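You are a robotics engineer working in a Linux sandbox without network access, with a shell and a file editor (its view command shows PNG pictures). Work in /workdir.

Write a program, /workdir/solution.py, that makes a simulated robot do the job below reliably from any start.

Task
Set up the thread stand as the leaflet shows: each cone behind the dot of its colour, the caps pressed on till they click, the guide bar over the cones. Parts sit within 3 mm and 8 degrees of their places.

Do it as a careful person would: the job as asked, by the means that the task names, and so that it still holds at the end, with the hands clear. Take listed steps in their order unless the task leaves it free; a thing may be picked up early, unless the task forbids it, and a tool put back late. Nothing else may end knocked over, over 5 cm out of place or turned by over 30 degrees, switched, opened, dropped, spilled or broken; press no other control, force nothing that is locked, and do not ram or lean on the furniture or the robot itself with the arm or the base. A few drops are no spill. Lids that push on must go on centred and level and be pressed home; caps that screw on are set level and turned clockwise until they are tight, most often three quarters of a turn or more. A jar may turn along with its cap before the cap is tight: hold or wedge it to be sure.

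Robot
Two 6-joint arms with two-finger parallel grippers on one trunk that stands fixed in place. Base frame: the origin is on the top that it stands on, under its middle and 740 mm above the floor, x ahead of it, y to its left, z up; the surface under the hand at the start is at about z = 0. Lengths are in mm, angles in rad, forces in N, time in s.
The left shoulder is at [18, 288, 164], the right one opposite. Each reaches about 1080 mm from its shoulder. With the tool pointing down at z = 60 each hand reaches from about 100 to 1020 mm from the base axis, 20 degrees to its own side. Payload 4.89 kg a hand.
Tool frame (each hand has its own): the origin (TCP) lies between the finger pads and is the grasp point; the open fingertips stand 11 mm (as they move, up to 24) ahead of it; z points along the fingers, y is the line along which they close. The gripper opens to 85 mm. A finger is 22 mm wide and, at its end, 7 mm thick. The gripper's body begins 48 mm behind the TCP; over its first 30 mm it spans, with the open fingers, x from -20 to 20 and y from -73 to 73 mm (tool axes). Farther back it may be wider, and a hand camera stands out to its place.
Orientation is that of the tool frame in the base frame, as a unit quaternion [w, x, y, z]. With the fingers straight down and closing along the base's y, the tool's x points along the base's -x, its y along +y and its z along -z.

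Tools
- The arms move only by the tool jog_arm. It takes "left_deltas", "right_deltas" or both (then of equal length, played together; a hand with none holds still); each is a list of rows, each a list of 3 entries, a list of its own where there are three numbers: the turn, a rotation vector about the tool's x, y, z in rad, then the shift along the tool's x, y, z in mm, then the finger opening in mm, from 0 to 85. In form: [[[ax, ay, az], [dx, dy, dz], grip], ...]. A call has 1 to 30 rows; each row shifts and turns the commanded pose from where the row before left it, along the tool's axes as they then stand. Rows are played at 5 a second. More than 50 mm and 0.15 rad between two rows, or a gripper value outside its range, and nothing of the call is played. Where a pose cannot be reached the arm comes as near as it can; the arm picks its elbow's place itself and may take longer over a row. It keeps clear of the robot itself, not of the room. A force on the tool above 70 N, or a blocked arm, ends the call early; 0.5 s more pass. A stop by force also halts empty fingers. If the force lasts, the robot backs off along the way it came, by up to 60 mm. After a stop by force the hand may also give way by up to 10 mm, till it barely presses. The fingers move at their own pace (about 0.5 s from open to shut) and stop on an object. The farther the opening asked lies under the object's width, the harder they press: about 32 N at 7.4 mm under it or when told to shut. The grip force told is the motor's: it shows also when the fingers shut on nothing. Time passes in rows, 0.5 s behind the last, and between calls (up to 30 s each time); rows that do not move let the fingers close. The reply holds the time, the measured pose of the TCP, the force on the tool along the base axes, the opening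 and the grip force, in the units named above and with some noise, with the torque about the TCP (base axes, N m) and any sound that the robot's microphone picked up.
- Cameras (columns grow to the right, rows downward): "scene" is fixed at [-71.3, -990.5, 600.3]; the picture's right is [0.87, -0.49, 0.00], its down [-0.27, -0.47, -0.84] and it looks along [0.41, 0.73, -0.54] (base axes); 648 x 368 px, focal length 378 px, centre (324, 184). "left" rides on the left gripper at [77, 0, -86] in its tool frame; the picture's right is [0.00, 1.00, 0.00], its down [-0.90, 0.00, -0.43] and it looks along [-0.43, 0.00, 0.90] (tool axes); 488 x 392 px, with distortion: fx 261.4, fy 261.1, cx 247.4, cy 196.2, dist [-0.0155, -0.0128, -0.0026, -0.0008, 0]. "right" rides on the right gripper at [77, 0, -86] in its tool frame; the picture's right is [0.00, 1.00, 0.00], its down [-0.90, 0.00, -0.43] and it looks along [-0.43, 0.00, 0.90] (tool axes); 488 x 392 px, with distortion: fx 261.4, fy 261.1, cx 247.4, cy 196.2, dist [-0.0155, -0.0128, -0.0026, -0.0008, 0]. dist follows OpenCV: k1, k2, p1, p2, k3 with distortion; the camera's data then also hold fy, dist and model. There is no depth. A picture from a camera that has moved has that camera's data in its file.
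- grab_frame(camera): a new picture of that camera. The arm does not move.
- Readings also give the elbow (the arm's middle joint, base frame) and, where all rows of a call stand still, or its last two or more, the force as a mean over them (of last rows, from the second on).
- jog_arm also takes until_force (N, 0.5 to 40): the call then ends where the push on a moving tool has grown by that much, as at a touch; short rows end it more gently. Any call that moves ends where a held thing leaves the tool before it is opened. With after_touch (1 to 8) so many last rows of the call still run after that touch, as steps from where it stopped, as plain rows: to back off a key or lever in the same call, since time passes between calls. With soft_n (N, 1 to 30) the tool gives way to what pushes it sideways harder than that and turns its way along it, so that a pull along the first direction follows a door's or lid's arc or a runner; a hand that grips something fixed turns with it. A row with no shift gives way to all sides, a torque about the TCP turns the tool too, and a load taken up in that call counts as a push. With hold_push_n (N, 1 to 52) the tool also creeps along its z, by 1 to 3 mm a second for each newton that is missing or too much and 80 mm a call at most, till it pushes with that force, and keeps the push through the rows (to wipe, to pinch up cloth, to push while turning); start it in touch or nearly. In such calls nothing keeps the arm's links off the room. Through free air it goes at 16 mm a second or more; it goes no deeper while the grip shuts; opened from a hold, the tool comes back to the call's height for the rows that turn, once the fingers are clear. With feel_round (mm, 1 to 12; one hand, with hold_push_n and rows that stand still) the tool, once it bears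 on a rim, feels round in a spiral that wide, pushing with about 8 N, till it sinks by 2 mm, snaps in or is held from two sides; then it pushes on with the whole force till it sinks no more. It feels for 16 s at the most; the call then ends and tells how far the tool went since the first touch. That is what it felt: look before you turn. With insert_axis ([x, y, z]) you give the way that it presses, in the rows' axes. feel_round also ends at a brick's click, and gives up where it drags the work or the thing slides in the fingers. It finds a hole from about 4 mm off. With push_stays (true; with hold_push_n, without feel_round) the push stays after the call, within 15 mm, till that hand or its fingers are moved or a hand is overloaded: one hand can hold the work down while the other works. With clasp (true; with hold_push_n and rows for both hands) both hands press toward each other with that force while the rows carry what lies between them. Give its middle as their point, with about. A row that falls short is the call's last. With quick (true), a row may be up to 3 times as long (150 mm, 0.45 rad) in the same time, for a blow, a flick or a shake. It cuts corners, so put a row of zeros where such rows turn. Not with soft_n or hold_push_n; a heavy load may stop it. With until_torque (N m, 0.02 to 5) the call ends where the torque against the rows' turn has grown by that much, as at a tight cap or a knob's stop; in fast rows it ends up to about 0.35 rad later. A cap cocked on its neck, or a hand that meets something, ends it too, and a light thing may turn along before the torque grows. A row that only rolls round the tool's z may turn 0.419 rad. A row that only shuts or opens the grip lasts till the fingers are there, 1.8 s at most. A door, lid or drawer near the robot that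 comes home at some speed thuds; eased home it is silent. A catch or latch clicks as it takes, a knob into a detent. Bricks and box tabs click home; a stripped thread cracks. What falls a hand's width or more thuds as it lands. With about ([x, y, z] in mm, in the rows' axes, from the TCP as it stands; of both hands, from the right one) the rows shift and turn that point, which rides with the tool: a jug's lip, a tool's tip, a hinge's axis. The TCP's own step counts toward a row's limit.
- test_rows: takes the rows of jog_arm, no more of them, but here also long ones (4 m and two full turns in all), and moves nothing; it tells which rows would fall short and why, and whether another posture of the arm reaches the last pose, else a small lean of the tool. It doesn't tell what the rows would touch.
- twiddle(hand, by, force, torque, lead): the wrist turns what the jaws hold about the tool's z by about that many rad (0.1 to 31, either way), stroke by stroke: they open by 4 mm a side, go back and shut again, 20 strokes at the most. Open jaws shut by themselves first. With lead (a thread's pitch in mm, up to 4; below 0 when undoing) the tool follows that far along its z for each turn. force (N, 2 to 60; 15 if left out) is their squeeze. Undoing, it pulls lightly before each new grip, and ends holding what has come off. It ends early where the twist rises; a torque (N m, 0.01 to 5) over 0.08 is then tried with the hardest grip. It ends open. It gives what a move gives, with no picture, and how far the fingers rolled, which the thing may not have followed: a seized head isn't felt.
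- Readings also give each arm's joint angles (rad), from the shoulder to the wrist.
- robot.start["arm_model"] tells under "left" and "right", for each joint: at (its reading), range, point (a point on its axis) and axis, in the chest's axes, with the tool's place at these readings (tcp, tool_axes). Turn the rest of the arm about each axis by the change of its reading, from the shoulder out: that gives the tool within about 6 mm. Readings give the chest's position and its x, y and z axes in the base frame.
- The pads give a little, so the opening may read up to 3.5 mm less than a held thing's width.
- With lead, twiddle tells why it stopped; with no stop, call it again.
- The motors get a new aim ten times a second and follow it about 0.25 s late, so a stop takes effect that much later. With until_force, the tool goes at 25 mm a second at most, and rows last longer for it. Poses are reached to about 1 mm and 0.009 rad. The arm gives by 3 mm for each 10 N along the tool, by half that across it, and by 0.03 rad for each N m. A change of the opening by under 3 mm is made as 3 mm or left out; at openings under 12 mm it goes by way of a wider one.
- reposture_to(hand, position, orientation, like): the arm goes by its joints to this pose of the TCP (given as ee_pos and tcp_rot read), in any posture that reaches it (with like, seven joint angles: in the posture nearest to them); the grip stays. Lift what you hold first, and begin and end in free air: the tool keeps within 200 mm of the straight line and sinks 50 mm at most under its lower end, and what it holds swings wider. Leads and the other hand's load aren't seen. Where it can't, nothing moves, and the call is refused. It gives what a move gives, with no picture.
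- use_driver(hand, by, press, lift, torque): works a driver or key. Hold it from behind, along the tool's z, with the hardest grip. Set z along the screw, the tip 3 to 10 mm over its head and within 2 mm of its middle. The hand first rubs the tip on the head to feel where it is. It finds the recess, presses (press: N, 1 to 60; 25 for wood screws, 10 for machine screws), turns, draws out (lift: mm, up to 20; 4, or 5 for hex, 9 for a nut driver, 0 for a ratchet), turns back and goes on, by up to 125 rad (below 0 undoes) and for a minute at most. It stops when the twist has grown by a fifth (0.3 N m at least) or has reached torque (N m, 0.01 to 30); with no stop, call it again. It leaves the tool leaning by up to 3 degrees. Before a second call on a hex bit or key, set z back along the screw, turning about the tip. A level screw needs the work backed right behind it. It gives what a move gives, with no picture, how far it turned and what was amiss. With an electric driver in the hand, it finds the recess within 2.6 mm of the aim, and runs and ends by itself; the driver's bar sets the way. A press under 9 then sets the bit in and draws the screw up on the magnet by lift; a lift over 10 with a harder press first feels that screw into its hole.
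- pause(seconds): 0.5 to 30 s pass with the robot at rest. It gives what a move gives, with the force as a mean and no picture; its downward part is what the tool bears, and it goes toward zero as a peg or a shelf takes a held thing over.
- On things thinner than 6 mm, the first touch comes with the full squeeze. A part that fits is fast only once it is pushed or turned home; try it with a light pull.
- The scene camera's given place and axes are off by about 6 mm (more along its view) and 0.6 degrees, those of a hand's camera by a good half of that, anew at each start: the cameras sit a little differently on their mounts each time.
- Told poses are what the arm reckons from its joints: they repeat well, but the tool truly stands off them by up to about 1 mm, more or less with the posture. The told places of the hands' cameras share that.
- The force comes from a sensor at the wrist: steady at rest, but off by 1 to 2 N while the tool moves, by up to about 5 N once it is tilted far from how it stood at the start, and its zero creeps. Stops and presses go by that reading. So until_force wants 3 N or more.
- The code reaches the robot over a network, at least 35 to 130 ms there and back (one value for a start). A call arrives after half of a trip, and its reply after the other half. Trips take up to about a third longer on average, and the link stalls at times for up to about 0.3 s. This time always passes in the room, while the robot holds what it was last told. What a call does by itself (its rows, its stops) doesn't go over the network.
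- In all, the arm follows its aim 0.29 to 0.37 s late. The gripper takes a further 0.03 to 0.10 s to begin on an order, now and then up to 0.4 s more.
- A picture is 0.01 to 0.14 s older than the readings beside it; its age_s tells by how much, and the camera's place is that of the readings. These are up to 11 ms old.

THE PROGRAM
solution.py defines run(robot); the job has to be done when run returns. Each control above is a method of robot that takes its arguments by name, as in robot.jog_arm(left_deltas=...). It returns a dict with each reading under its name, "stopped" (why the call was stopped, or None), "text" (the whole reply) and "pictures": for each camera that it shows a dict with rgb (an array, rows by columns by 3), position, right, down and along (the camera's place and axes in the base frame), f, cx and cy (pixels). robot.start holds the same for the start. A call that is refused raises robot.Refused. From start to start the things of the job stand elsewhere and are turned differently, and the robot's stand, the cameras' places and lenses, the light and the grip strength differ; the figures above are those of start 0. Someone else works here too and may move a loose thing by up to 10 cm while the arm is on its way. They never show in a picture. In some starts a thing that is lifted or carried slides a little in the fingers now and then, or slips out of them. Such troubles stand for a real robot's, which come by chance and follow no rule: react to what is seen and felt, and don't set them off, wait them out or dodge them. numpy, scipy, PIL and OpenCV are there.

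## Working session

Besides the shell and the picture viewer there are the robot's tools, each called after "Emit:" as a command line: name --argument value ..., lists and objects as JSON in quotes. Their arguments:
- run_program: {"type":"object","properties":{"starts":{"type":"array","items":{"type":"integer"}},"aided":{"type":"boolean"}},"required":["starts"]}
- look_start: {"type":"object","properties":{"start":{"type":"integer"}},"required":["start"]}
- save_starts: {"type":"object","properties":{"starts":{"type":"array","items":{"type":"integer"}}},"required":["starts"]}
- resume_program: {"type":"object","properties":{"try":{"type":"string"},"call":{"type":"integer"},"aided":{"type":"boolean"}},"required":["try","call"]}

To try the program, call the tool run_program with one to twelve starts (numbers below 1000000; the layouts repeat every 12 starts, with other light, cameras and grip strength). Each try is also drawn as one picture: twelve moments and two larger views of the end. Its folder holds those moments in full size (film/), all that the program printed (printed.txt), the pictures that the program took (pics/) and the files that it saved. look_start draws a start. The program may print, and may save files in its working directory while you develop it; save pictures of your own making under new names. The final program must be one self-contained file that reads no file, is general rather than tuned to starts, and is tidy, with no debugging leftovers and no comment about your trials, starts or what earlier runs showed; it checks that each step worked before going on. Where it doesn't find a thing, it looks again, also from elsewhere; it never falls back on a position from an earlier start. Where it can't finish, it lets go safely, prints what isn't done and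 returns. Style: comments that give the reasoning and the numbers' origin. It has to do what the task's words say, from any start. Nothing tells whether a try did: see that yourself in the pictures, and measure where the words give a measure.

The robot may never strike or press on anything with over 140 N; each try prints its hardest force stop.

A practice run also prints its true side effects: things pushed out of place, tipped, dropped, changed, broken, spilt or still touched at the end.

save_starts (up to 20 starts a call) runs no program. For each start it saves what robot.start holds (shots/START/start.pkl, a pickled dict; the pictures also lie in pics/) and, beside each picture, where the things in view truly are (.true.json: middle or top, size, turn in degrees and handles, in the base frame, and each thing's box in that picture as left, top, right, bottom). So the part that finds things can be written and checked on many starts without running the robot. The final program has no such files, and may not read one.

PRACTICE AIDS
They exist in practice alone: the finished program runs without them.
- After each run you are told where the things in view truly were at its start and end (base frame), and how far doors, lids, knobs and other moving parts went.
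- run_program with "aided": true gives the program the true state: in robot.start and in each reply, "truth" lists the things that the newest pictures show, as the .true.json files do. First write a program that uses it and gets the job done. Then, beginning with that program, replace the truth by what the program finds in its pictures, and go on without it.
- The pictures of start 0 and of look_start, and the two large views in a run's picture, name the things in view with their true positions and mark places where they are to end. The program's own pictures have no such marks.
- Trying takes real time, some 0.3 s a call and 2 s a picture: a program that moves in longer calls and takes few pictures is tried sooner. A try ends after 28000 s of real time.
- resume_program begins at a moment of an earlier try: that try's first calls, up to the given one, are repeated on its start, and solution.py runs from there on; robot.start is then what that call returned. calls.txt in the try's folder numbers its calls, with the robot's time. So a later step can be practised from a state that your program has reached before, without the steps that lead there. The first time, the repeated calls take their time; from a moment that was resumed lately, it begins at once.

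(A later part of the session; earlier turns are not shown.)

```bash
cd /workdir/dev/src; sed -n 1,420p 60_job.py
```

```text
# ---------------------------------------------------------------------------------------------------------------
# The job.
# ---------------------------------------------------------------------------------------------------------------

@dataclass(frozen=True)
class Grip:
    opening: float                     # before the grip: some 5 mm free on each side, more where the part may lean
    width: float                       # of the part where it is held
    height: float                      # of that place on the part's axis
    depth: float = 0.0                 # how far the fingertips go down past it
    squeeze: float = 0.0               # the opening asked for; 0 gives the full 32 N


GRIPS = {
    # Felt squashes, and its hole with it: at 46 of 54 mm the pad is held with 3 N; from 42 mm on it binds on the pin.
    'pad': Grip(64, 46.4, 4.5, 2.7, squeeze=46), 'holder': Grip(41, 29, 31), 'cap': Grip(33, 22, 5.2),
    'mast': Grip(30, 12, 160), 'bar': Grip(38, 24, 5.5), **dict.fromkeys(THREADS.values(), Grip(58, 44.5, 73)),
}
# A fallen part is best taken at its middle, so that it doesn't swing. The other grips are for cramped places.
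FALLEN_GRIPS = {
    'pad': [Grip(68, 46.4, 4.5, 2, squeeze=46), Grip(61, 46.4, 4.5, 0, squeeze=46)],
    'holder': [Grip(58, 32, 24, 9), Grip(41, 29, 34, 5), Grip(54, 46, 2, 3), Grip(54, 46, 2, 0.5)],
    'cap': [Grip(48, 35, 2.5, 6), Grip(43, 35, 2.5, 2)],
    'mast': [Grip(26, 12, height, 3.5) for height in (105, 75, 135, 45, 165)],
    'bar': [Grip(40, 24, 13, 6)],
    **dict.fromkeys(THREADS.values(), [Grip(68, 49, 55, 10), Grip(57, 45, 80, 4), Grip(65, 54, 20, 4)]),
}
# Heights of a part's underside where it meets what it goes on or into, and where it is home.
ENTRY = {**dict.fromkeys(GRIPS, PIN_TOP), 'mast': SOCKET_TOP, 'bar': PLATE_TOP + MAST_LENGTH}
SEAT = {'pad': PLATE_TOP, 'holder': PLATE_TOP + 9, **dict.fromkeys(THREADS.values(), PLATE_TOP + 13), 'cap': 137,
        'mast': PLATE_TOP, 'bar': PLATE_TOP + MAST_LENGTH - 20}

# Poses of the left hand (mirrored for the right) that show the table from the arms' feet to the leaflet. They are
# high enough to need no knowledge of what stands there.
SURVEY = [(340, 40, 420, 0, 0.3), (430, 190, 420, 0, 0), (400, 330, 420, -0.2, 0.5), (400, 590, 420, 0.25, 0.4),
          (450, 470, 420, 0, 0.05)]
PARK = (420, 520, 430, 0, 0)
# Poses in the stand's frame whose heights, turns and leans tell a camera's shift from its turn.
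CALIBRATION = [(20, -30, 290, 0.9, 0), (20, 30, 290, -0.9, 0), (40, 0, 300, 0, 0.5), (43, -40, 190, 0, 0),
               (43, 40, 190, 0, 0.4)]
ALL_ROUND = [(0, -0.25), (1.4, -0.25), (0, 0.8), (-1.4, -0.25)]        # yaw and tilt for looks from four sides
IN_VIEW = (-15, 0, 200)                # a point of the tool frame that the camera sees well over the fingers
TILTS = (-0.8, 1.1)                    # with the fingertips on the table, camera and plug box then clear it by 10 mm
# The chamfers catch a part within about 1.5 mm, so places 2 mm apart leave no gap; depth (x) is the least sure.
PECKS = [(0, 0), (0, 0), (2, 0), (-2, 0), (1, 1.8), (-1, -1.8), (1, -1.8), (-1, 1.8), (4, 0), (-4, 0)]
TOUCH = 4.0                            # the force reading is off by up to 2 N while the tool moves
SLIDE = 30.0                           # allowed for a part that slides down in the fingers
HOVER = 70.0
TRIES = 10


class Job:
    def __init__(self, robot):
        self.robot = robot
        self.arms = [Arm(robot, hand) for hand in ('left', 'right')]
        self.active = None             # the arm at work; the other is parked
        self.stand = self.colours = self.leaflet = None
        self.loose = []
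        self.fitted = {}               # by kind and place; in the stand's frame
        self.views = []                # of the last survey
        self.table_places = []         # where the parts stood at first: between them there is surely table
        self.last_held = None          # where a part last left the fingers
        self.attempt = 0               # at the present step
        self.random = np.random.default_rng(0)
        self.stood_mast = None         # the mast, if it was stood on the table

    # --- Moving ------------------------------------------------------------------------------------------------

    def things(self):
        on_stand = [Thing(thing.kind, self.stand.frame @ thing.frame) for thing in self.fitted.values()]
        return [thing for thing in (self.stand, self.leaflet) if thing] + on_stand + self.loose

    def whim(self):
        """A chance addition to a choice's cost that grows with the attempts, so that a failure isn't just repeated."""
        return self.random.uniform(0, max(0, self.attempt - 1) / 2)

    def other(self, arm):
        return self.arms[1 - self.arms.index(arm)]

    @staticmethod
    def parked(arm):
        return np.array(PARK) * [1, arm.side, 1, 1, 1]

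    @staticmethod
    def tool_points(arm):
        return np.vstack([hand_points(arm.hold.opening), arm.load.skin()]) if arm.load else hand_points(arm.opening)

    def is_free(self, arm, q, points, margin=0):
        """Whether a pose is in reach, with the wrist over the table and hand and load clear of the robot. The robot
        keeps its links apart by itself, but it doesn't know what the hand holds."""
        links, other = arm.links(q), self.other(arm)
        return links is not None and all(min(start[2], end[2]) > radius + 45 + 2 * margin for start, end, radius in links[3:7]) \
            and self_clearance(links, q, points, POST + other.links(self.parked(other))) > margin

    def route(self, arm, goal, then=()):
        """Straight up, across at a height that clears everything, and straight down to the goal.
        None if the arm can't go that way and on through the poses `then`."""
        room, points = Room(self.things()), self.tool_points(arm)
        start, goal = arm.q, arm.unwound(goal)
        flat = arm.sweep(raised(start, -start[2]), raised(goal, -goal[2]))
        least = max(room.overlap(placed(frame_of(q[:3], axes(q)), points), 15) for q in flat)
        least += SLIDE + 10 if arm.load else 20
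        low, high = sorted((start[2], goal[2]))
        levels = [max(least, z) for z in (high, low, 150)] + [least + extra for extra in (50, 100, 200)]
        for level in dict.fromkeys(levels):
            path = [raised(q, level) for q in flat]
            if all(self.is_free(arm, q, points) for q in path[1:]) \
                    and all(room.arm_overlap(arm.links(q), q, points, 15) < -19 for q in path[1:]) \
                    and arm.can_follow(path + [goal, *then]):
                return path + [goal]
        return None

    def go_to_first(self, options, height=0.0):
        """Goes to a height over the first pose of these (arm, pose) that has a clear way, and returns that pair."""
        for arm, q in itertools.islice(options, 60):
            self.use(arm)
            path = self.route(arm, raised(q, height), then=[q])
            if path:
                arm.follow(path)
                return arm, q
        return None, None

    def travel(self, arm, goal):
        if self.go_to_first([(arm, goal)])[0] is None:
            raise Trouble(f'no clear way for the {arm.hand} arm to {goal[:3].round()}')

    def use(self, arm):
        if self.active not in (None, arm):
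            self.travel(self.active, self.parked(self.active))
        self.active = arm

    @staticmethod
    def lower(arm, depth, step=5, guard=TOUCH):
        """Straight down. Returns True if it touched something."""
        return arm.follow([raised(arm.q, -depth)], step, guard)

    # --- Looking -----------------------------------------------------------------------------------------------

    def look(self, arm):
        picture = self.robot.grab_frame(camera=arm.hand)['pictures'][arm.hand]
        other = self.other(arm)
        return View(arm, picture, POST + (arm.links(arm.q) or [])[:5] + (other.links(other.q) or []))

    def survey(self, repeat):
        """Looks at the whole table; if that is a repeat, from a little elsewhere each time."""
        shift = np.array([35 * np.cos(2.4 * repeat), 35 * np.sin(2.4 * repeat), 0, 0.15 * (-1) ** repeat, 0]) * bool(repeat)
        self.views = []
        for arm in sorted(self.arms, key=lambda arm: arm is not self.active):
            for q in np.array(SURVEY) * [1, arm.side, 1, arm.side, 1]:
                if self.go_to_first([(arm, q + shift), (arm, q)])[0]:
                    if arm.opening < 85:
                        arm.grip(85)
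                    self.views.append(self.look(arm))

    def find_things(self):
        plan = Plan(self.views)
        self.leaflet = find_leaflet(plan, self.stand) or self.leaflet
        self.loose = find_parts(plan, [thing for thing in (self.stand, self.leaflet) if thing])
        # The thin, mirroring mast shows badly from afar, so it is taken to stand where it should till a close look.
        if self.missing()['mast']:
            blocks = [thing for thing in self.loose if thing.kind == 'block']
            self.loose += [self.stood_mast] if self.stood_mast else [
                Thing('mast', block.frame @ frame_of(MAST_IN_BLOCK * UP)) for block in blocks[:1]]

    def missing(self):
        return Counter(kind for kind, _ in self.steps()) - Counter(thing.kind for thing in self.things())

    def get_ready(self, repeat):
        """Lifts the hands clear, finds everything and calibrates both cameras."""
        for arm in self.arms:
            arm.follow([raised(arm.q, PARK[2] - arm.q[2])])
        for arm in self.arms:
            arm.follow(arm.sweep(arm.q, self.parked(arm)))
        self.survey(repeat)
        stand, self.colours = find_stand(self.views)
        if stand is None:
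            raise Trouble('the stand is not to be seen')
        own = {arm: [view for view in self.views if view.arm is arm] for arm in self.arms}
        for arm in self.arms:
            self.stand = fit_stand(own[arm], stand, self.colours, 25, True) or stand
        self.find_things()
        for arm in self.arms[::-1]:
            for q in CALIBRATION:
                if self.go_to_first([(arm, pose(placed(self.stand.frame, q[:3]), self.stand.yaw + q[3], q[4]))])[0]:
                    own[arm].append(self.look(arm))
            stand = fit_stand(own[arm], self.stand, self.colours, 25, True)
            if stand is None:
                raise Trouble('the dots do not agree between the pictures')
            self.stand = stand
        self.find_things()
        self.table_places = [thing.point for thing in self.loose]
        self.find_missing(self.missing())

    def look_again(self, repeat):
        """Finds everything anew. A part that shows at a new place may have fallen, and counts as missing for now."""
        before = [thing for thing in self.loose if thing.stands]
        self.survey(repeat)
        stand = fit_stand(self.views, self.stand, self.colours, 10) or find_stand(self.views)[0]
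        if stand is None:
            raise Trouble('the stand is not to be seen')
        self.stand = stand
        self.find_things()
        self.loose = [thing for thing in self.loose if thing.kind in ('block', 'mast') or any(
            old.kind == thing.kind and np.linalg.norm(old.point - thing.point) < 6 for old in before)]

    def look_round(self, place):
        room, points, views = Room(self.things()), hand_points(85), []
        for yaw, tilt in ALL_ROUND:
            q = pose((*place, 15), yaw, tilt)
            q[:3] -= axes(q) @ IN_VIEW
            q[2] += max(0, 25 + room.overlap(placed(frame_of(q[:3], axes(q)), points), 15))
            arms = sorted(self.arms, key=lambda arm: np.linalg.norm(arm.foot - q[:3]) - 250 * (arm is self.active))
            arm, _ = self.go_to_first([(arm, q) for arm in arms if self.is_free(arm, q, points)])
            if arm:
                views.append(self.look(arm))
        return views

    def find_missing(self, wanted):
        """Looks from all round at the places where missing parts may be, the nearest to where one fell first."""
        for kind, count in wanted.items():
            places = stray_patches(self.views, kind, self.things())
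            if self.last_held is not None:
                places = sorted(places, key=lambda place: np.linalg.norm(place - self.last_held))[:3] + [self.last_held]
            note('strays', kind, np.array(places))
            while count and places:
                place = places.pop(0)
                views = self.look_round(place)
                thing = find_fallen(views, kind, place, self.things())
                note('fallen', kind, thing.frame, thing.pitch, thing.match, place, _pack(views, self.things()))
                if thing.match > 0.45 and not (kind == 'mast' and thing.stands):
                    self.loose = [other for other in self.loose if not other.kind == kind == 'mast'] + [thing]
                    count -= 1

    def see_stand(self, view):
        stand = fit_stand([view], self.stand, self.colours, 10)
        if stand is None:
            raise Trouble('the dots are not where they were')
        self.stand = stand

    def locate(self, view, thing):
        """A loose thing's place from close by."""
        if thing.kind == 'mast' and thing.stands and thing.point[2] > MAST_IN_BLOCK / 2:
            block = self.locate(view, Thing('block', upright(thing.point * [1, 1, 0], thing.yaw)))
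            if hole_is_empty(view, block.frame @ frame_of(BLOCK_TOP * UP)):
                raise Trouble('the mast is not in its block')
            return self.leaning_mast(view, block.frame @ frame_of(MAST_IN_BLOCK * UP))
        if thing.kind == 'mast':
            return refined([view], thing, (2, 2, 0, 0.02, 0), reaches=(8, 4, 2, 1.5))
        is_round = thing.stands and thing.kind not in ('bar', 'block')
        rough = best_place([view], thing.kind, thing.frame, 8, 1, [0] if is_round else np.radians(np.arange(-6, 7, 2)))
        note('locate', thing.kind, rough.frame, rough.match)
        if rough.match < (0.42 if thing.stands else 0.3):
            raise Trouble(f'the {thing.kind} is not where it was')
        return refined([view], rough, (2, 2, 0.4, 0 if is_round else 0.03, 0))

    @staticmethod
    def leaning_mast(view, frame):
        """The mast stands loose in a hole and may lean by 0.03 either way."""
        def frame_at(x):
            return frame @ frame_of((0, 0, 0), turn((x[0], x[1], 0)))

        return Thing('mast', frame_at(fit_outline([view], 'mast', frame_at, (0.02, 0.02), reaches=(8, 4, 2, 1.5))[0]))

    def seen_in_place(self, kind, place):
        """Looks at a place on the stand. Returns the part, in the stand's frame, if it sits there."""
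        back, height = {'holder': (100, 220), 'mast': (0, 275), 'bar': (40, 300)}.get(kind, (50, 220))
        q = pose(placed(self.stand.frame, (place[0] - back, place[1], height)), self.stand.yaw)
        arm, _ = self.go_to_first([(self.active, q), (self.other(self.active), q)])
        if arm is None:
            raise Trouble('no clear way to look at the stand')
        view = self.look(arm)
        self.see_stand(view)
        frame = self.stand.frame @ frame_of((*place, SEAT[kind]))
        if kind == 'mast':
            there = not hole_is_empty(view, self.stand.frame @ frame_of((*place, SOCKET_TOP)))
            frame = self.leaning_mast(view, frame).frame
        else:
            if kind == 'bar':          # its weight draws the loose mast forward by 4.5 mm, and it sags by 0.07
                frame = self.stand.frame @ pitched((SOCKET_X - 4.5, 0, SEAT[kind]), 0, -0.07)
            # A cap may still lack its press, and a holder doesn't show against its pad.
            frames = np.array([frame_of(rise * UP) @ frame for rise in ((0, 2, 4, 6) if kind == 'cap' else (0,))])
            behind = [p for thing in self.things() if thing.kind == 'pad' and kind == 'holder' for p in thing.pieces()]
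            match = agreement([view], kind, frames, behind).max()
            note('check', kind, frame, match)
            there = match > 0.28
        return Thing(kind, np.linalg.inv(self.stand.frame) @ frame) if there else None

    # --- Taking and setting down -------------------------------------------------------------------------------

    @staticmethod
    def grip_pose(thing, grip, yaw, tilt):
        """The pose at which the fingers take a thing. A leaning finger takes it near its lowest corner."""
        aside = 7.7 * np.clip(tilt / 0.6, -1, 1)
        spot = placed(thing.frame, grip.height * UP) + ((11 - abs(aside)) * np.sin(abs(tilt)) - grip.depth) * UP
        return pose(spot - axes(pose(spot, yaw, tilt)) @ (-aside, 0, fingertip(grip.width)), yaw, tilt)

    @staticmethod
    def grip_angles(thing):
        """Each yaw and tilt with which a thing can be taken, and how little it is liked."""
        if thing.stands:
            count = {'bar': 1, 'mast': 4}.get(thing.kind, 24)
            return [(thing.yaw + 2 * np.pi * i / count, tilt, 8 * tilt) for i in range(count) for tilt in (0, 0.3, 0.55, 0.75)]
        # The hand leans toward the top of a fallen part, so that it can lean the other way to stand it up. The jaws
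        # turn a part that is a little askew, and a round one on its head can be taken from any side.
        on_head = abs(thing.pitch) > np.pi - 0.15 and thing.kind != 'bar'
        askews = np.arange(12) * np.pi / 12 if on_head else (0, 0.2, -0.2)
        return [(thing.yaw + half + askew, tilt,
                 abs(tilt) + 30 * abs(tilt - pitch - np.clip(tilt - pitch, *TILTS)) + 60 * abs(askew) * (not on_head))
                for half, pitch in ((0, thing.pitch), (np.pi, -thing.pitch)) for askew in askews
                for tilt in np.linspace(*TILTS, 20)]

    def grip_options(self, thing, grip, mouth):
        """Arms and poses to take a thing with, the most upright, roomy and little turned first."""
        underside = thing.skin()[:, 2].min()
        room = Room([other for other in self.things() if other is not thing], above=underside + 2)
        points = np.vstack([hand_points(grip.opening), hand_points(grip.width)[::3]])
        options = []
        for arm, (yaw, tilt, dislike) in itertools.product(self.arms, self.grip_angles(thing)):
            q = arm.unwound(self.grip_pose(thing, grip, yaw, tilt))
            roll = abs(q[3] - arm.wrist(q)[2])
            fitting = pose(mouth + q[:3] - thing.point + 80 * UP, self.stand.yaw, tilt) if thing.stands else q
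            if roll > (2.8 if thing.stands else np.pi) or not all(self.is_free(arm, at, points, 8) for at in (q, fitting)):
                continue
            tightness = next((cost for margin, cost in ((9, 0), (5, 1.5), (2, 7)) if
                              room.arm_overlap(arm.links(q), q, points, margin) < -3), None)
            if tightness is not None:
                reach = np.linalg.norm(q[:3] - arm.foot) + np.linalg.norm(mouth - arm.foot)
                cost = dislike + tightness + 0.4 * roll + 0.3 * abs(q[3]) + reach / 250 + 0.5 * (arm is not self.active)
                options.append((cost + self.whim(), arm, q))
        return [option[1:] for option in sorted(options, key=lambda option: option[0])]

    def take(self, kind, mouth):
        """Takes the part of a kind that is nearest to where it goes, of those that the hand can get at. Fallen ones
        come first, as they are in the way. Returns the arm and the part as it was found."""
        parts = [thing for thing in self.loose if thing.kind == kind]
        for thing in sorted(parts, key=lambda thing: (thing.stands, np.linalg.norm(thing.point - mouth))):
            for grip in [GRIPS[kind]] if thing.stands else FALLEN_GRIPS[kind]:
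                for arm in self.arms:
                    arm.opening = grip.opening
                arm, q = self.go_to_first(self.grip_options(thing, grip, mouth), HOVER)
                if arm:
                    self.close_on(arm, thing, grip, q)
                    return arm, thing
        raise Trouble(f'no grip on the {kind} clears its neighbours' if parts else f'no {kind} is to be seen')

    def close_on(self, arm, thing, grip, q):
        """Goes down round a thing, grips it and lifts it. It may have been moved, so it is looked at on the way."""
        seen = self.locate(self.look(arm), thing)
        q = self.grip_pose(seen, grip, q[3] + wrap(seen.yaw - thing.yaw), q[4])
        arm.follow([raised(q, HOVER - 15)])
        if arm.follow([q], 5, TOUCH) and arm.q[2] > q[2] + 2:
            raise Trouble(f'the hand touched something {arm.q[2] - q[2]:.0f} mm short of the {thing.kind}')
        if np.linalg.norm(self.locate(self.look(arm), seen).point - seen.point) > (3 if thing.stands else 6):
            raise Trouble(f'the {thing.kind} is not between the fingers')
        width = arm.grip(grip.squeeze)
        if not arm.holds() or abs(width - grip.width) > 4:
            arm.grip(grip.opening)
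            raise Trouble(f'the fingers shut to {width} mm on the {thing.kind}')
        # The jaws bring the part to their middle, and square ones in line with them.
        held = np.linalg.inv(frame_of(*arm.measured())) @ seen.frame
        across, rise = [0, np.copysign(1, held[1, 1]), 0], unit(held[:3, 2] * [1, 0, 1])
        arm.load = Thing(thing.kind, frame_of(held[:3, 3] * [1, 0, 1], np.c_[np.cross(across, rise), across, rise]))
        arm.hold = grip
        self.loose.remove(thing)
        arm.follow([raised(arm.q, 40)], 10)

    def let_go(self, arm):
        """Opens the fingers no wider than they came in."""
        arm.grip(arm.hold.opening)
        self.last_held, arm.load = self.load_point(arm)[:2], None

    def free_places(self, arm, tilt):
        """Poses at which the held part touches the table well clear of everything, the best first."""
        room, points, things = Room(self.things(), above=0), self.tool_points(arm), self.things()
        places = [(a + b) / 2 for a, b in itertools.combinations_with_replacement(self.table_places, 2)]
        enough = 60 + np.ptp(Thing(arm.load.kind, np.eye(4)).skin()[:, :2]) / 2 + 150 * (arm.load.kind == 'mast')
        gaps = [min(enough, *(gap(place[:2], thing) for thing in things)) for place in places]
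        for i in np.argsort([np.linalg.norm(place - arm.point) - 8 * free + 100 * self.whim() for place, free in zip(places, gaps)]):
            for yaw in np.pi / 4 * np.array([0, 1, -1, 2, -2, 3, -3]):
                frame = axes(pose(places[i], yaw, tilt))
                q = pose([*(places[i] - frame @ arm.load.skin().mean(0))[:2], -(points @ frame[2]).min()], yaw, tilt)
                if self.is_free(arm, q, points, 25) and room.arm_overlap(arm.links(q), q, points, 25) < -10:
                    yield arm, q

    def set_down(self, arm):
        """Stands the held part on a free place of the table. If the hand can't lean that far, the part is laid down as
        it lay, to be taken better from there; but one that lay on its head is turned as far as can be."""
        kind, needed = arm.load.kind, self.pose_for_load(arm, arm.point, 0)[4]
        tilt = np.clip(needed, *TILTS)
        stands = abs(tilt - needed) < (0.01 if kind == 'mast' else 0.35)
        if not stands and abs(wrap(needed - arm.q[4])) < 2.3:
            tilt = arm.q[4]
        if self.go_to_first(self.free_places(arm, tilt), SLIDE + 10)[0] is None:
            raise Trouble(f'no free place for the {kind}')
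        if not self.lower(arm, SLIDE + 2, step=3):
            self.lower(arm, 16, step=1.5)
        thing = Thing(kind, frame_of(*arm.measured()) @ arm.load.frame)
        self.let_go(arm)
        self.loose.append(thing)
        if kind == 'mast' and stands:
            self.stood_mast = Thing(kind, upright(thing.point * [1, 1, 0], thing.yaw))

    def free_hand(self, arm):
        if arm.load:
            (self.set_down if arm.holds() else self.let_go)(arm)

    # --- Fitting -----------------------------------------------------------------------------------------------

    @staticmethod
    def pose_for_load(arm, point, yaw):
        """The pose at which the held part stands upright with its underside at a point."""
        rise = arm.load.frame[:3, 2]
        q = pose(point, yaw, np.arctan2(rise[0], -rise[2]))
        return pose(point - axes(q) @ arm.load.point, yaw, q[4])

    @staticmethod
    def load_point(arm):
        return placed(frame_of(*arm.measured()), arm.load.point)

    def bring(self, arm, point):
```

```bash
cd /workdir/dev/src; sed -n 420,600p 60_job.py; cat 55_fallen.py
```

```text
    def bring(self, arm, point):
        """Moves the held part's underside to a point close by, reckoned from where the arm truly rests."""
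        return arm.follow([arm.q + [*(point - self.load_point(arm)), 0, 0]], 10, 2 * TOUCH)

    def measure_load(self, arm):
        """Finds, in one picture, the stand's place and how the part sits in the fingers."""
        view, load = self.look(arm), arm.load
        self.see_stand(view)
        pivot = np.array([0, 0, fingertip(arm.hold.width) - 5])
        squash = np.diag([1, arm.width / 54 if load.kind == 'pad' else 1, 1, 1])

        def held_at(x):
            return frame_of(pivot + x[:3], turn((0, x[3], 0))) @ frame_of(-pivot) @ load.frame

        x, share = fit_outline([view], load.kind, lambda x: view.tool @ held_at(x) @ squash, (1, 0.5, 0.5, 0.01))
        note('load', load.kind, view.tool @ held_at(x) @ squash, x, share)
        if share < 0.3:
            raise Trouble(f'the {load.kind} does not sit in the fingers as it did')
        arm.load = Thing(load.kind, held_at(x))

    def enter(self, arm, place):
        """Lowers the held part 7 mm past the mouth of its place. If it lands on the rim, it is lifted, measured anew
        and tried beside there."""
        gripped, kind = arm.load, arm.load.kind

        def over(height, aside=(0, 0)):
            return placed(self.stand.frame, (*np.add(place, aside), ENTRY[kind] + height))

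        self.travel(arm, self.pose_for_load(arm, over(SLIDE + 5), self.stand.yaw))
        for aside in PECKS:
            self.measure_load(arm)
            arm.follow([self.pose_for_load(arm, over(SLIDE, aside), self.stand.yaw)])
            if not (self.bring(arm, over(12, aside)) or self.bring(arm, over(4, aside)) or self.lower(arm, 11, step=1.5)):
                # No touch is no proof: a lightly held pad tips out of the way, and the stand may have been moved.
                self.measure_load(arm)
                if np.linalg.norm(self.load_point(arm) - over(-7)) < 4:
                    return
            note('peck', kind, aside, self.load_point(arm) - over(0))
            if self.load_point(arm)[2] > over(3)[2]:
                # An early touch tells how far the part has slid; the picture took that for a shift sideways.
                tool = frame_of(*arm.measured())
                held = tool @ gripped.frame
                held[2, 3] = over(0)[2]
                arm.load = Thing(kind, np.linalg.inv(tool) @ held)
            arm.follow([raised(arm.q, over(SLIDE)[2] - self.load_point(arm)[2])], 10)
        raise Trouble(f'the {kind} does not go in')

    def press_cap(self, arm):
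        """Presses with 20 N, and with 32 N if no click is heard: push fits take up to 30 N."""
        clicks = arm.clicks
        for force in (20, 32):
            if arm.clicks == clicks:
                self.lower(arm, 20, step=1.5, guard=force)
        return arm.clicks > clicks

    def put_on(self, arm, place):
        """Brings the held part to its place on the stand (x, y in the stand's frame) and lets go of it there."""
        kind, clicks = arm.load.kind, arm.clicks
        self.enter(arm, place)

        def to_seat():
            return self.load_point(arm)[2] - self.stand.point[2] - SEAT[kind]

        if kind in ('pad', 'holder'):
            # The pin's top comes up to the palm before a pad or a holder is down; these slide the last of the way.
            hand = placed(frame_of(arm.q[:3], axes(arm.q)), hand_points(arm.hold.opening))
            self.lower(arm, min(-Room([self.stand]).overlap(hand, 3) - 5, to_seat() - 3), guard=8)
        elif kind == 'cap':
            if not (arm.clicks > clicks or self.press_cap(arm) or abs(to_seat()) < 2):
                raise Trouble('the cap does not click')
            note('seat', kind, to_seat(), arm.clicks - clicks)
        else:
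            if not self.lower(arm, to_seat() - 6, guard=8) or to_seat() > SLIDE:
                self.lower(arm, 16, step=1.5, guard=6)
            note('seat', kind, to_seat(), 0)
            if not -3 < to_seat() < SLIDE:
                raise Trouble(f'the {kind} stops {to_seat():.0f} mm over its seat')
        self.let_go(arm)

    def press_dropped_cap(self, place):
        """A cap that has slipped onto its pin is pressed home with the shut fingertips."""
        arm, top = self.active, placed(self.stand.frame, (*place, SEAT['cap'] + CAP_HEIGHT + fingertip(0)))
        arm.grip(0)
        self.travel(arm, pose(top + 12 * UP, self.stand.yaw))
        self.press_cap(arm)
        short = arm.point[2] - top[2]
        arm.follow([raised(arm.q, 30)])
        arm.grip(GRIPS['cap'].opening)
        note('pressed', 'cap', short)
        if short > 3:
            raise Trouble(f'the cap stops {short:.0f} mm over its seat')

    def check(self, kind, place):
        """Books a part as fitted if it shows in its place. The arms keep clear of that place in any case."""
        self.fitted[kind, place] = Thing(kind, frame_of((*place, SEAT[kind])))
        try:
            seen = self.seen_in_place(kind, place)
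        finally:
            del self.fitted[kind, place]
        if seen:
            self.fitted[kind, place] = seen
        return bool(seen)

    def fit(self, kind, place):
        for self.attempt in range(TRIES):
            try:
                if self.attempt:
                    self.fitted.pop((kind, place), None)
                    self.free_hand(self.active)
                    self.look_again(self.attempt // 3)
                    there = self.check(kind, place)
                    self.find_missing(self.missing() | Counter(mast=kind == 'mast' and not there))
                    if there and kind == 'cap':
                        self.press_dropped_cap(place)
                    if there:
                        return
                arm, thing = self.take(kind, placed(self.stand.frame, (*place, ENTRY[kind])))
                if not thing.stands:
                    raise Trouble(f'the {kind} had fallen and is stood up first')
                self.put_on(arm, place)
                if self.check(kind, place):
                    return
                raise Trouble(f'the {kind} does not show in its place')
            except Trouble as trouble:
                print(f'Trying again: {trouble}.')
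                note('trouble', kind, str(trouble))
        raise Trouble(f'the {kind} could not be fitted')

    def steps(self):
        pins = [(PIN_X, y) for y in ROW]
        return ([('pad', pin) for pin in pins] + [('holder', pin) for pin in pins]
                + [(THREADS[colour], pin) for colour, pin in zip(self.colours, pins)] + [('cap', pin) for pin in pins]
                + [('mast', (SOCKET_X, 0)), ('bar', (SOCKET_X, 0))])

    def clear_hands(self):
        """Sets down what is held, if need be right where it is, and takes the hand away."""
        arm = self.active or self.arms[0]
        try:
            self.free_hand(arm)
            self.travel(arm, self.parked(arm))
        except Trouble:
            if arm.load:
                self.lower(arm, arm.q[2])
                self.let_go(arm)
            arm.follow([raised(arm.q, PARK[2] - arm.q[2])], guard=2 * TOUCH)

    def run(self):
        for attempt in range(TRIES // 2):
            try:
                self.get_ready(attempt)
                break
            except Trouble as trouble:
                print(f'Looking again: {trouble}.')
        else:
            print('Not done: nothing is fitted, as the stand could not be measured.')
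            return
        steps = self.steps()
        try:
            for kind, place in steps:
                if kind == 'bar':
                    place = tuple(placed(self.fitted['mast', place].frame, MAST_LENGTH * UP)[:2])
                self.fit(kind, place)
            print('The thread stand is set up.')
        except (Trouble, self.robot.Refused) as trouble:
            print(f'Not done: {trouble}. Still to fit:', ', '.join(kind for kind, _ in steps[len(self.fitted):]))
        try:
            self.clear_hands()
        except (Trouble, self.robot.Refused) as trouble:
            print(f'The hand could not be taken away: {trouble}.')


def run(robot):
    Job(robot).run()
# ---------------------------------------------------------------------------------------------------------------
# Parts that have fallen, and may lie in any way.
# ---------------------------------------------------------------------------------------------------------------

def masking(things, kind):
    """The pieces of known things that may hide a part, or that it can't be told from by its colour."""
    own = PIECES[kind][0][0]
    return [points for thing in things for (colour, _), points in zip(PIECES[thing.kind], thing.pieces())
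            if own in (colour, METAL) or points[:, 2].max() > 40]


def stray_patches(views, kind, things):
    """Places, on the table or at the plate's height, where a part's colour shows and no known thing accounts for it."""
    plan = Plan(views, masking(things, kind))
    patches = [patch for z in (6.0, 24.0) for patch in plan.patches(PIECES[kind][0][0], z, 250, 12000)]
    places = []
    for patch in sorted(patches, key=len, reverse=True):
        if all(np.linalg.norm(patch.mean(0) - place) > 50 for place in places):
            places.append(patch.mean(0))
    return places


def find_fallen(views, kind, place, things):
    """A part near a place, however it lies. It is set on the table and the low things there in the way in which it
    covers most of its colour, and least else, in these views."""
    colour, behind = PIECES[kind][0][0], masking(things, kind)
    pieces = [points for own, points in PIECES[kind] if own == colour]
    skin = Thing(kind, np.eye(4)).skin()
    middle = (skin.min(0) + skin.max(0)) / 2
    ground = Room(things, below=40)
    worths = [np.where(view.cover(behind, 2) | (view.labels == HIDDEN), 0, 2.0 * shows(view.labels, colour) - 1)
              for view in views]

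    def resting(x):
        frame = pitched((*x[:2], 0), *x[2:]) @ frame_of(-middle)
        return frame_of(ground.overlap(placed(frame, skin), 0) * UP) @ frame

    def worth(x):
        frame = resting(x)
        return sum(gain[view.cover([placed(frame, points) for points in pieces])].sum()
                   for view, gain in zip(views, worths))

    def best_of(pitches):
        bounds = [(x - 45, x + 45) for x in place] + [(-np.pi, np.pi), pitches]
        return differential_evolution(lambda x: -worth(x), bounds, strategy='randtobest1bin', popsize=9, maxiter=35,
                                      tol=0.01, polish=False, seed=0)

    # The search is apt to stick at one way of lying, so each range of pitch (in eighths of a turn) has its own; a pad
    # or a mast is the same either way up. Shadows may pass for a part's colour, so the edges choose among the results.
    first, last = {'pad': (0, 2), 'mast': (1, 2), 'bar': (-4, 4)}.get(kind, (0, 4))
    ranges = [(i, i + 1) for i in range(first, last)] + [(i, i) for i in (0, 2 if kind == 'mast' else 4) if first <= i <= last]
    found = []
    for low, high in ranges:
        result = best_of((low * np.pi / 4, high * np.pi / 4))
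        thing = refined(views, Thing(kind, resting(result.x)), (2, 2, 0.7, 0.05, 0.05 * (low < high)))
        if DEBUG: print('    ', low, high, f'{result.fun:.0f} pitch {np.degrees(thing.pitch):.0f} share {thing.match:.2f} agr {agreement(views, kind, thing.frame[None], behind)[0]:.2f}', placed(thing.frame, middle))
        found.append(Thing(kind, thing.frame, np.sqrt(thing.match * agreement(views, kind, thing.frame[None], behind)[0])))
    return max(found, key=lambda thing: thing.match)


DEBUG = False
```

```bash
cd /workdir/dev/src; cat 20_view.py 30_find.py
```

```text
# ---------------------------------------------------------------------------------------------------------------
# Pictures.
# ---------------------------------------------------------------------------------------------------------------

# log(red / green) and log(blue / green) of each colour less those of the table top, which cancels a camera's cast.
# Red, wood and yellow have a paler entry too, for their blurred edges.
TINTS = np.array([(TABLE, 0, 0), (GREY, 0.19, -0.12), (WOOD, 0.55, -0.55), (GREEN, -0.42, -0.5), (BLUE, -0.15, 0.42),
                  (RED, 1.2, -0.17), (RED, 0.8, -0.12), (WOOD, 0.42, -0.38),
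                  (YELLOW, 0.42, -1.15), (YELLOW, 0.28, -0.75)], np.float32)


class View:
    """A picture of a hand camera, with a colour name for every pixel; the robot's own parts count as hidden."""

    def __init__(self, arm, picture, capsules):
        self.arm = arm
        self.tool = frame_of(*arm.measured())
        self.told_point = np.array(picture['position'], float)
        self.told_axes = Rotation.from_matrix(np.array([picture[k] for k in ('right', 'down', 'along')]).T).as_matrix()
        self.focal = np.array([picture['f'], picture.get('fy', picture['f'])])
        self.centre = np.array([picture['cx'], picture['cy']])
        self.distortion = picture.get('dist', [0] * 5)
        self.rgb = np.asarray(picture['rgb'], np.float32)
        self.smooth = cv2.GaussianBlur(self.rgb, (0, 0), 0.8)
        self.labels = self.name_colours(self.hidden(capsules))

    def camera(self, mount=None):
        mount = self.arm.mount if mount is None else mount
        return self.told_point + self.told_axes @ mount[:3], self.told_axes @ turn(mount[3:])

    def depth(self, points):
        point, frame = self.camera()
        return (points - point) @ frame[:, 2]

    def project(self, points, mount=None):
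        point, frame = self.camera(mount)
        local = (points - point) @ frame
        # The lens model holds inside the picture only, so far-off directions are clipped to just outside it.
        depth = np.maximum(local[..., 2], np.hypot(local[..., 0], local[..., 1]) / 2.5 + 1e-6)
        x, y = local[..., 0] / depth, local[..., 1] / depth
        k1, k2, p1, p2 = self.distortion[:4]
        r2 = np.minimum(x * x + y * y, 2.0)
        gain = 1 + k1 * r2 + k2 * r2 * r2
        return np.stack([x * gain + 2 * p1 * x * y + p2 * (r2 + 2 * x * x),
                         y * gain + 2 * p2 * x * y + p1 * (r2 + 2 * y * y)], -1) * self.focal + self.centre

    def cover(self, pieces, grow=0):
        """The pixels that these convex pieces cover."""
        mask = np.zeros(self.rgb.shape[:2], np.uint8)
        for points in pieces:
            if self.depth(points).max() > 10:
                hull = cv2.convexHull(np.round(self.project(points)).astype(np.int32))
                cv2.fillConvexPoly(mask, hull, 1)
        return cv2.dilate(mask, np.ones((2 * grow + 1,) * 2, np.uint8)) > 0

    def hidden(self, capsules):
        hand = [placed(self.tool, piece.reshape(-1, 3)) for piece in hand_pieces(self.arm.width)[:-2]]
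        ball = unit(box_corners(*[(-1, 0.01, 1)] * 3))
        arms = [(middle + 1.1 * radius * ball) for start, end, radius in capsules
                for middle in capsule_points(start, end) if self.depth(middle) > 1.2 * radius]
        # Till the camera is calibrated, the fingers may show some 12 pixels from where they are expected.
        return self.cover(arms, 2) | self.cover(hand, 3 if self.arm.mount.any() else 14)

    def name_colours(self, hidden):
        level = np.log(self.smooth + 4)
        tint = level[..., [0, 2]] - level[..., [1]]
        light = level.mean(2)
        if self.arm.table_tint is None:
            # A camera's first picture shows the middle of the table, whose tint is thus the commonest one.
            counts, a, b = np.histogram2d(*tint[~hidden].T, bins=100, range=[(-1, 1)] * 2)
            i, j = np.unravel_index(cv2.GaussianBlur(counts, (0, 0), 1).argmax(), counts.shape)
            self.arm.table_tint = np.median(tint[~hidden & (np.abs(tint - (a[i], b[j])).max(2) < 0.07)], 0)
        distances = np.linalg.norm((tint - self.arm.table_tint)[..., None, :] - TINTS[:, 1:], axis=-1)
        labels = TINTS[distances.argmin(-1), 0].astype(np.uint8)
        table = (distances[..., 0] < 0.06) & ~hidden
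        if table.mean() > 0.03:
            self.arm.table_light = np.median(light[table])
        light -= self.arm.table_light
        # Felt is about 0.55 as bright as the table and white plastic 1.5 times; near black the tint is mere noise.
        labels[(labels == GREY) & (light > -0.25)] = WHITE
        labels[(light < -1.0) & (distances[..., 0] < 0.35)] = GREY
        # In a pixel that is half table and half dark grey, the brighter table sets most of the tint.
        labels[(labels == TABLE) & (light < -0.3) & (distances[..., 1] < 0.16)] = GREY
        # Bare metal mirrors the room, and may differ from the table by no more than a shade.
        labels[(labels == TABLE) & (distances[..., 0] > 0.08)] = METAL
        labels[hidden] = labels[[0, -1]] = labels[:, [0, -1]] = HIDDEN      # the rim stands for all beyond it
        return labels

    @staticmethod
    def pick(image, pixels):
        index = np.clip(pixels + 0.5, 0, np.array(image.shape[::-1]) - 1).astype(int)
        return image[index[..., 1], index[..., 0]]

    def label_at(self, pixels):
        return self.pick(self.labels, pixels)

    def colour_at(self, pixels):
        grid = pixels.astype(np.float32)
        return cv2.remap(self.smooth, grid[..., 0], grid[..., 1], cv2.INTER_LINEAR, borderMode=cv2.BORDER_REPLICATE)

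    def outline(self, kind, frame, rims=False, spacing=3.0):
        """Points of a thing (in its own frame) that lie on its outline here, their normals in the picture, and the
        colours inside them."""
        loops = [(colour, points, True) for colour, points in PIECES[kind]]
        loops += [(WHITE, rim, False) for rim in RIMS.get(kind, []) if rims]
        hulls = []
        for colour, points, solid in loops:
            pixels = self.project(placed(frame, points))
            order = cv2.convexHull(pixels.astype(np.float32), returnPoints=False)[:, 0]
            edges = np.roll(pixels[order], -1, 0) - pixels[order]
            hulls.append((colour, points[order], pixels[order], edges, unit(edges[:, ::-1] * [1, -1] + 1e-12), solid))
        found = []
        for colour, points, _, edges, normals, solid in hulls:
            run = np.r_[0, np.cumsum(np.linalg.norm(edges, axis=1))]
            stations = np.arange(0, run[-1], max(spacing, run[-1] / 150))
            edge = np.searchsorted(run, stations, 'right') - 1
            share = ((stations - run[edge]) / np.diff(run)[edge])[:, None]
            samples = points[edge] * (1 - share) + np.roll(points, -1, 0)[edge] * share
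            beside = self.project(placed(frame, samples)) + 1.5 * normals[edge]
            free = np.full(len(samples), colour != METAL or kind == 'mast')
            for _, other, corners, _, other_normals, other_solid in hulls:
                if solid and other_solid and other is not points:
                    free &= (beside @ other_normals.T - (corners * other_normals).sum(1)).max(1) > 0
            found.append((samples[free], normals[edge][free], np.full(free.sum(), colour)))
        return [np.concatenate(column) for column in zip(*found)]


def shows(labels, colour):
    return np.isin(labels, (METAL, GREY, WHITE)) if colour == METAL else labels == colour


def agreement(views, kind, frames, behind=()):
    """For each of some nearby frames, the share of the outline that has the thing's colour inside and none outside.
    Stretches in front of the pieces `behind`, which have the same colour, are left out."""
    good, seen = np.zeros(len(frames)), np.zeros(len(frames))
    colour = PIECES[kind][0][0]
    for view in views:
        points, normals, colours = view.outline(kind, frames[len(frames) // 2])
        pixels = view.project(placed(frames, points))
        inside, outside = view.label_at(pixels - 1.8 * normals), view.label_at(pixels + 2.6 * normals)
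        visible = (inside != HIDDEN) & (outside != HIDDEN) & (colours == colour)
        if behind:
            visible &= ~view.pick(view.cover(behind, 4), pixels)
        good += (visible & shows(inside, colour) & ~shows(outside, colour)).sum(1)
        seen += visible.sum(1)
    return good / (seen + 5)


def best_place(views, kind, frame, reach, step, turns=(0.0,)):
    """The place within `reach` of a guess at which a thing agrees best with the pictures."""
    shifts = np.arange(-int(reach / step), int(reach / step) + 1) * step
    best = Thing(kind, frame, 0.0)
    for angle in turns:
        frames = np.repeat((frame_of(frame[:3, 3], turn(angle * UP) @ frame[:3, :3]))[None], len(shifts) ** 2, 0)
        frames[:, :3, 3] += box_corners(shifts, shifts, (0,))
        scores = agreement(views, kind, frames)
        if scores.max() > best.match:
            best = Thing(kind, frames[scores >= 0.97 * scores.max()].mean(0), scores.max())
    return best


# ---------------------------------------------------------------------------------------------------------------
# Finding things. Patches of colour on which several views agree give guesses; the outlines then decide.
# ---------------------------------------------------------------------------------------------------------------

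CELL = 3.0
GRID = np.stack(np.meshgrid(np.arange(-30, 760, CELL), np.arange(-800, 800, CELL), indexing='ij'), -1)
GOOD_MATCH = 0.6


class Plan:
    """The views as seen from above: which colour they show at each place of a level plane."""

    def __init__(self, views, known=()):
        """What the pieces `known` cover in a view is left out of it."""
        self.views, self.levels = views, {}
        self.labels = [np.where(view.cover(known, 3), HIDDEN, view.labels) for view in views]

    def patches(self, colour, z, least, most):
        """The places (n by 2) of each patch of a colour at a height, if its area lies within the bounds."""
        if z not in self.levels:
            points = np.dstack([GRID, np.full(GRID.shape[:2], z)])
            self.levels[z] = np.array([view.pick(labels, view.project(points))
                                       for view, labels in zip(self.views, self.labels)])
        labels = self.levels[z]
        mask = shows(labels, colour).sum(0) > 0.55 * (labels != HIDDEN).sum(0)
        count, index, stats, _ = cv2.connectedComponentsWithStats(mask.astype(np.uint8), connectivity=4)
        return [GRID[index == i] for i in range(1, count) if least < stats[i, cv2.CC_STAT_AREA] * CELL ** 2 < most]


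def long_side(places):
    """Middle of a patch's bounding rectangle, and the bearing across its long side."""
    middle, (width, height), degrees = cv2.minAreaRect(places.astype(np.float32))
    return np.array([*middle, 0.0]), np.radians(degrees) + (np.pi / 2 if width > height else 0)


def find_stand(views):
    """The stand and the colours of its dots: four dots of different colours in a row along the edge of a white plate.
    Each view is searched by itself, as this comes before the cameras are calibrated."""
    best, best_colours = Thing('stand', np.eye(4), 0.0), None
    for view in views:
        plan = Plan([view])
        dots = [(colour, patch.mean(0)) for colour in THREADS for patch in plan.patches(colour, DOT_Z, 35, 450)]
        for (_, first), (_, last) in itertools.permutations(dots, 2):
            if abs(np.linalg.norm(last - first) - np.ptp(ROW)) > 12:
                continue
            frame = upright([*(first + last) / 2, 0], np.arctan2(first[0] - last[0], last[1] - first[1]))
            colours = [next((colour for colour, dot in dots if np.linalg.norm(dot - place[:2]) < 8), None)
                       for place in placed(frame, [(0, y, 0) for y in ROW])]
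            match = agreement([view], 'stand', frame[None])[0] if set(colours) == set(THREADS) else 0
            if match > best.match:
                best, best_colours = Thing('stand', frame, match), colours
    return (best, best_colours) if best.match > 0.4 else (None, None)


def find_leaflet(plan, stand):
    """The leaflet, by its foot: the straight near edge of the large white patch that is not the stand."""
    best = None
    for patch in plan.patches(WHITE, 0.0, 15000, np.inf):
        if np.linalg.norm(patch - placed(stand.frame, (PIN_X, 0, 0))[:2], axis=1).min() < 30:
            patch = patch[placed(np.linalg.inv(stand.frame), np.c_[patch, np.zeros(len(patch))])[:, 0] > 135]
        edge = np.array([patch[patch[:, 1] == y].min(0) for y in np.unique(patch[:, 1])])
        lines = [(edge[i], unit(edge[i + 40] - edge[i])) for i in range(0, len(edge) - 40, 5)]
        runs = [edge[np.abs((edge - start) @ (along[1], -along[0])) < 6] for start, along in lines]
        run = max(runs, key=len, default=[])
        if len(run) * CELL > 250:
            guess = upright([*(run[0] + run[-1]) / 2, 0], -np.arctan(np.polyfit(run[:, 1], run[:, 0], 1)[0]))
            found = best_place(plan.views, 'leaflet', guess, 16, 4)
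            if best is None or found.match > best.match:
                best = found
    return best


def find_parts(plan, keep_off):
    """Every loose part that stands as it should, outside the footprints of the things in `keep_off`."""
    guesses = []                       # kind, frame, turns to try
    for kinds, colour, z, area in ((('pad', 'holder'), GREY, 6.0, 1800), (('cap',), WHITE, 6.0, 1100),
                                   *(((name,), colour, 45.0, 2000) for colour, name in THREADS.items())):
        for patch in plan.patches(colour, z, 0.3 * area, 5 * area):
            # A patch too large for one part may be two that touch.
            middles = [patch.mean(0)]
            if len(patch) * CELL ** 2 > 1.6 * area:
                middles += list(cv2.kmeans(patch.astype(np.float32), 2, None, (cv2.TERM_CRITERIA_MAX_ITER, 20, 0), 2,
                                           cv2.KMEANS_PP_CENTERS)[2])
            guesses += [(kind, upright([*middle, 0]), (0.0,)) for kind in kinds for middle in middles]
    for patch in plan.patches(WOOD, 18.0, 1200, 8000):
        guesses.append(('block', upright([*patch.mean(0), 0]), np.radians(np.arange(-45, 45, 5))))
    for patch in plan.patches(WHITE, 6.0, 3000, 12000):
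        middle, yaw = long_side(patch)
        for frame in (upright(middle, yaw), upright(middle, yaw + np.pi)):
            guesses.append(('bar', frame @ frame_of((25.5, 0, 0)), np.radians([-1, 0, 1])))
    found = [best_place(plan.views, kind, frame, 10, 2, turns) for kind, frame, turns in guesses
             if not any(gap(frame[:2, 3], thing) < 8 for thing in keep_off)]
    parts = []
    for thing in sorted(found, key=lambda thing: -thing.match):
        if thing.match > GOOD_MATCH and all(gap(thing.point[:2], other) > 5 for other in parts):
            parts.append(thing)
    return parts


def gap(place, thing):
    """Distance from a place on the table to a thing's footprint; below zero inside it."""
    hulls = [cv2.convexHull(points[:, :2].astype(np.float32)) for points in thing.pieces()]
    return -max(cv2.pointPolygonTest(hull, tuple(map(float, place)), True) for hull in hulls)
```

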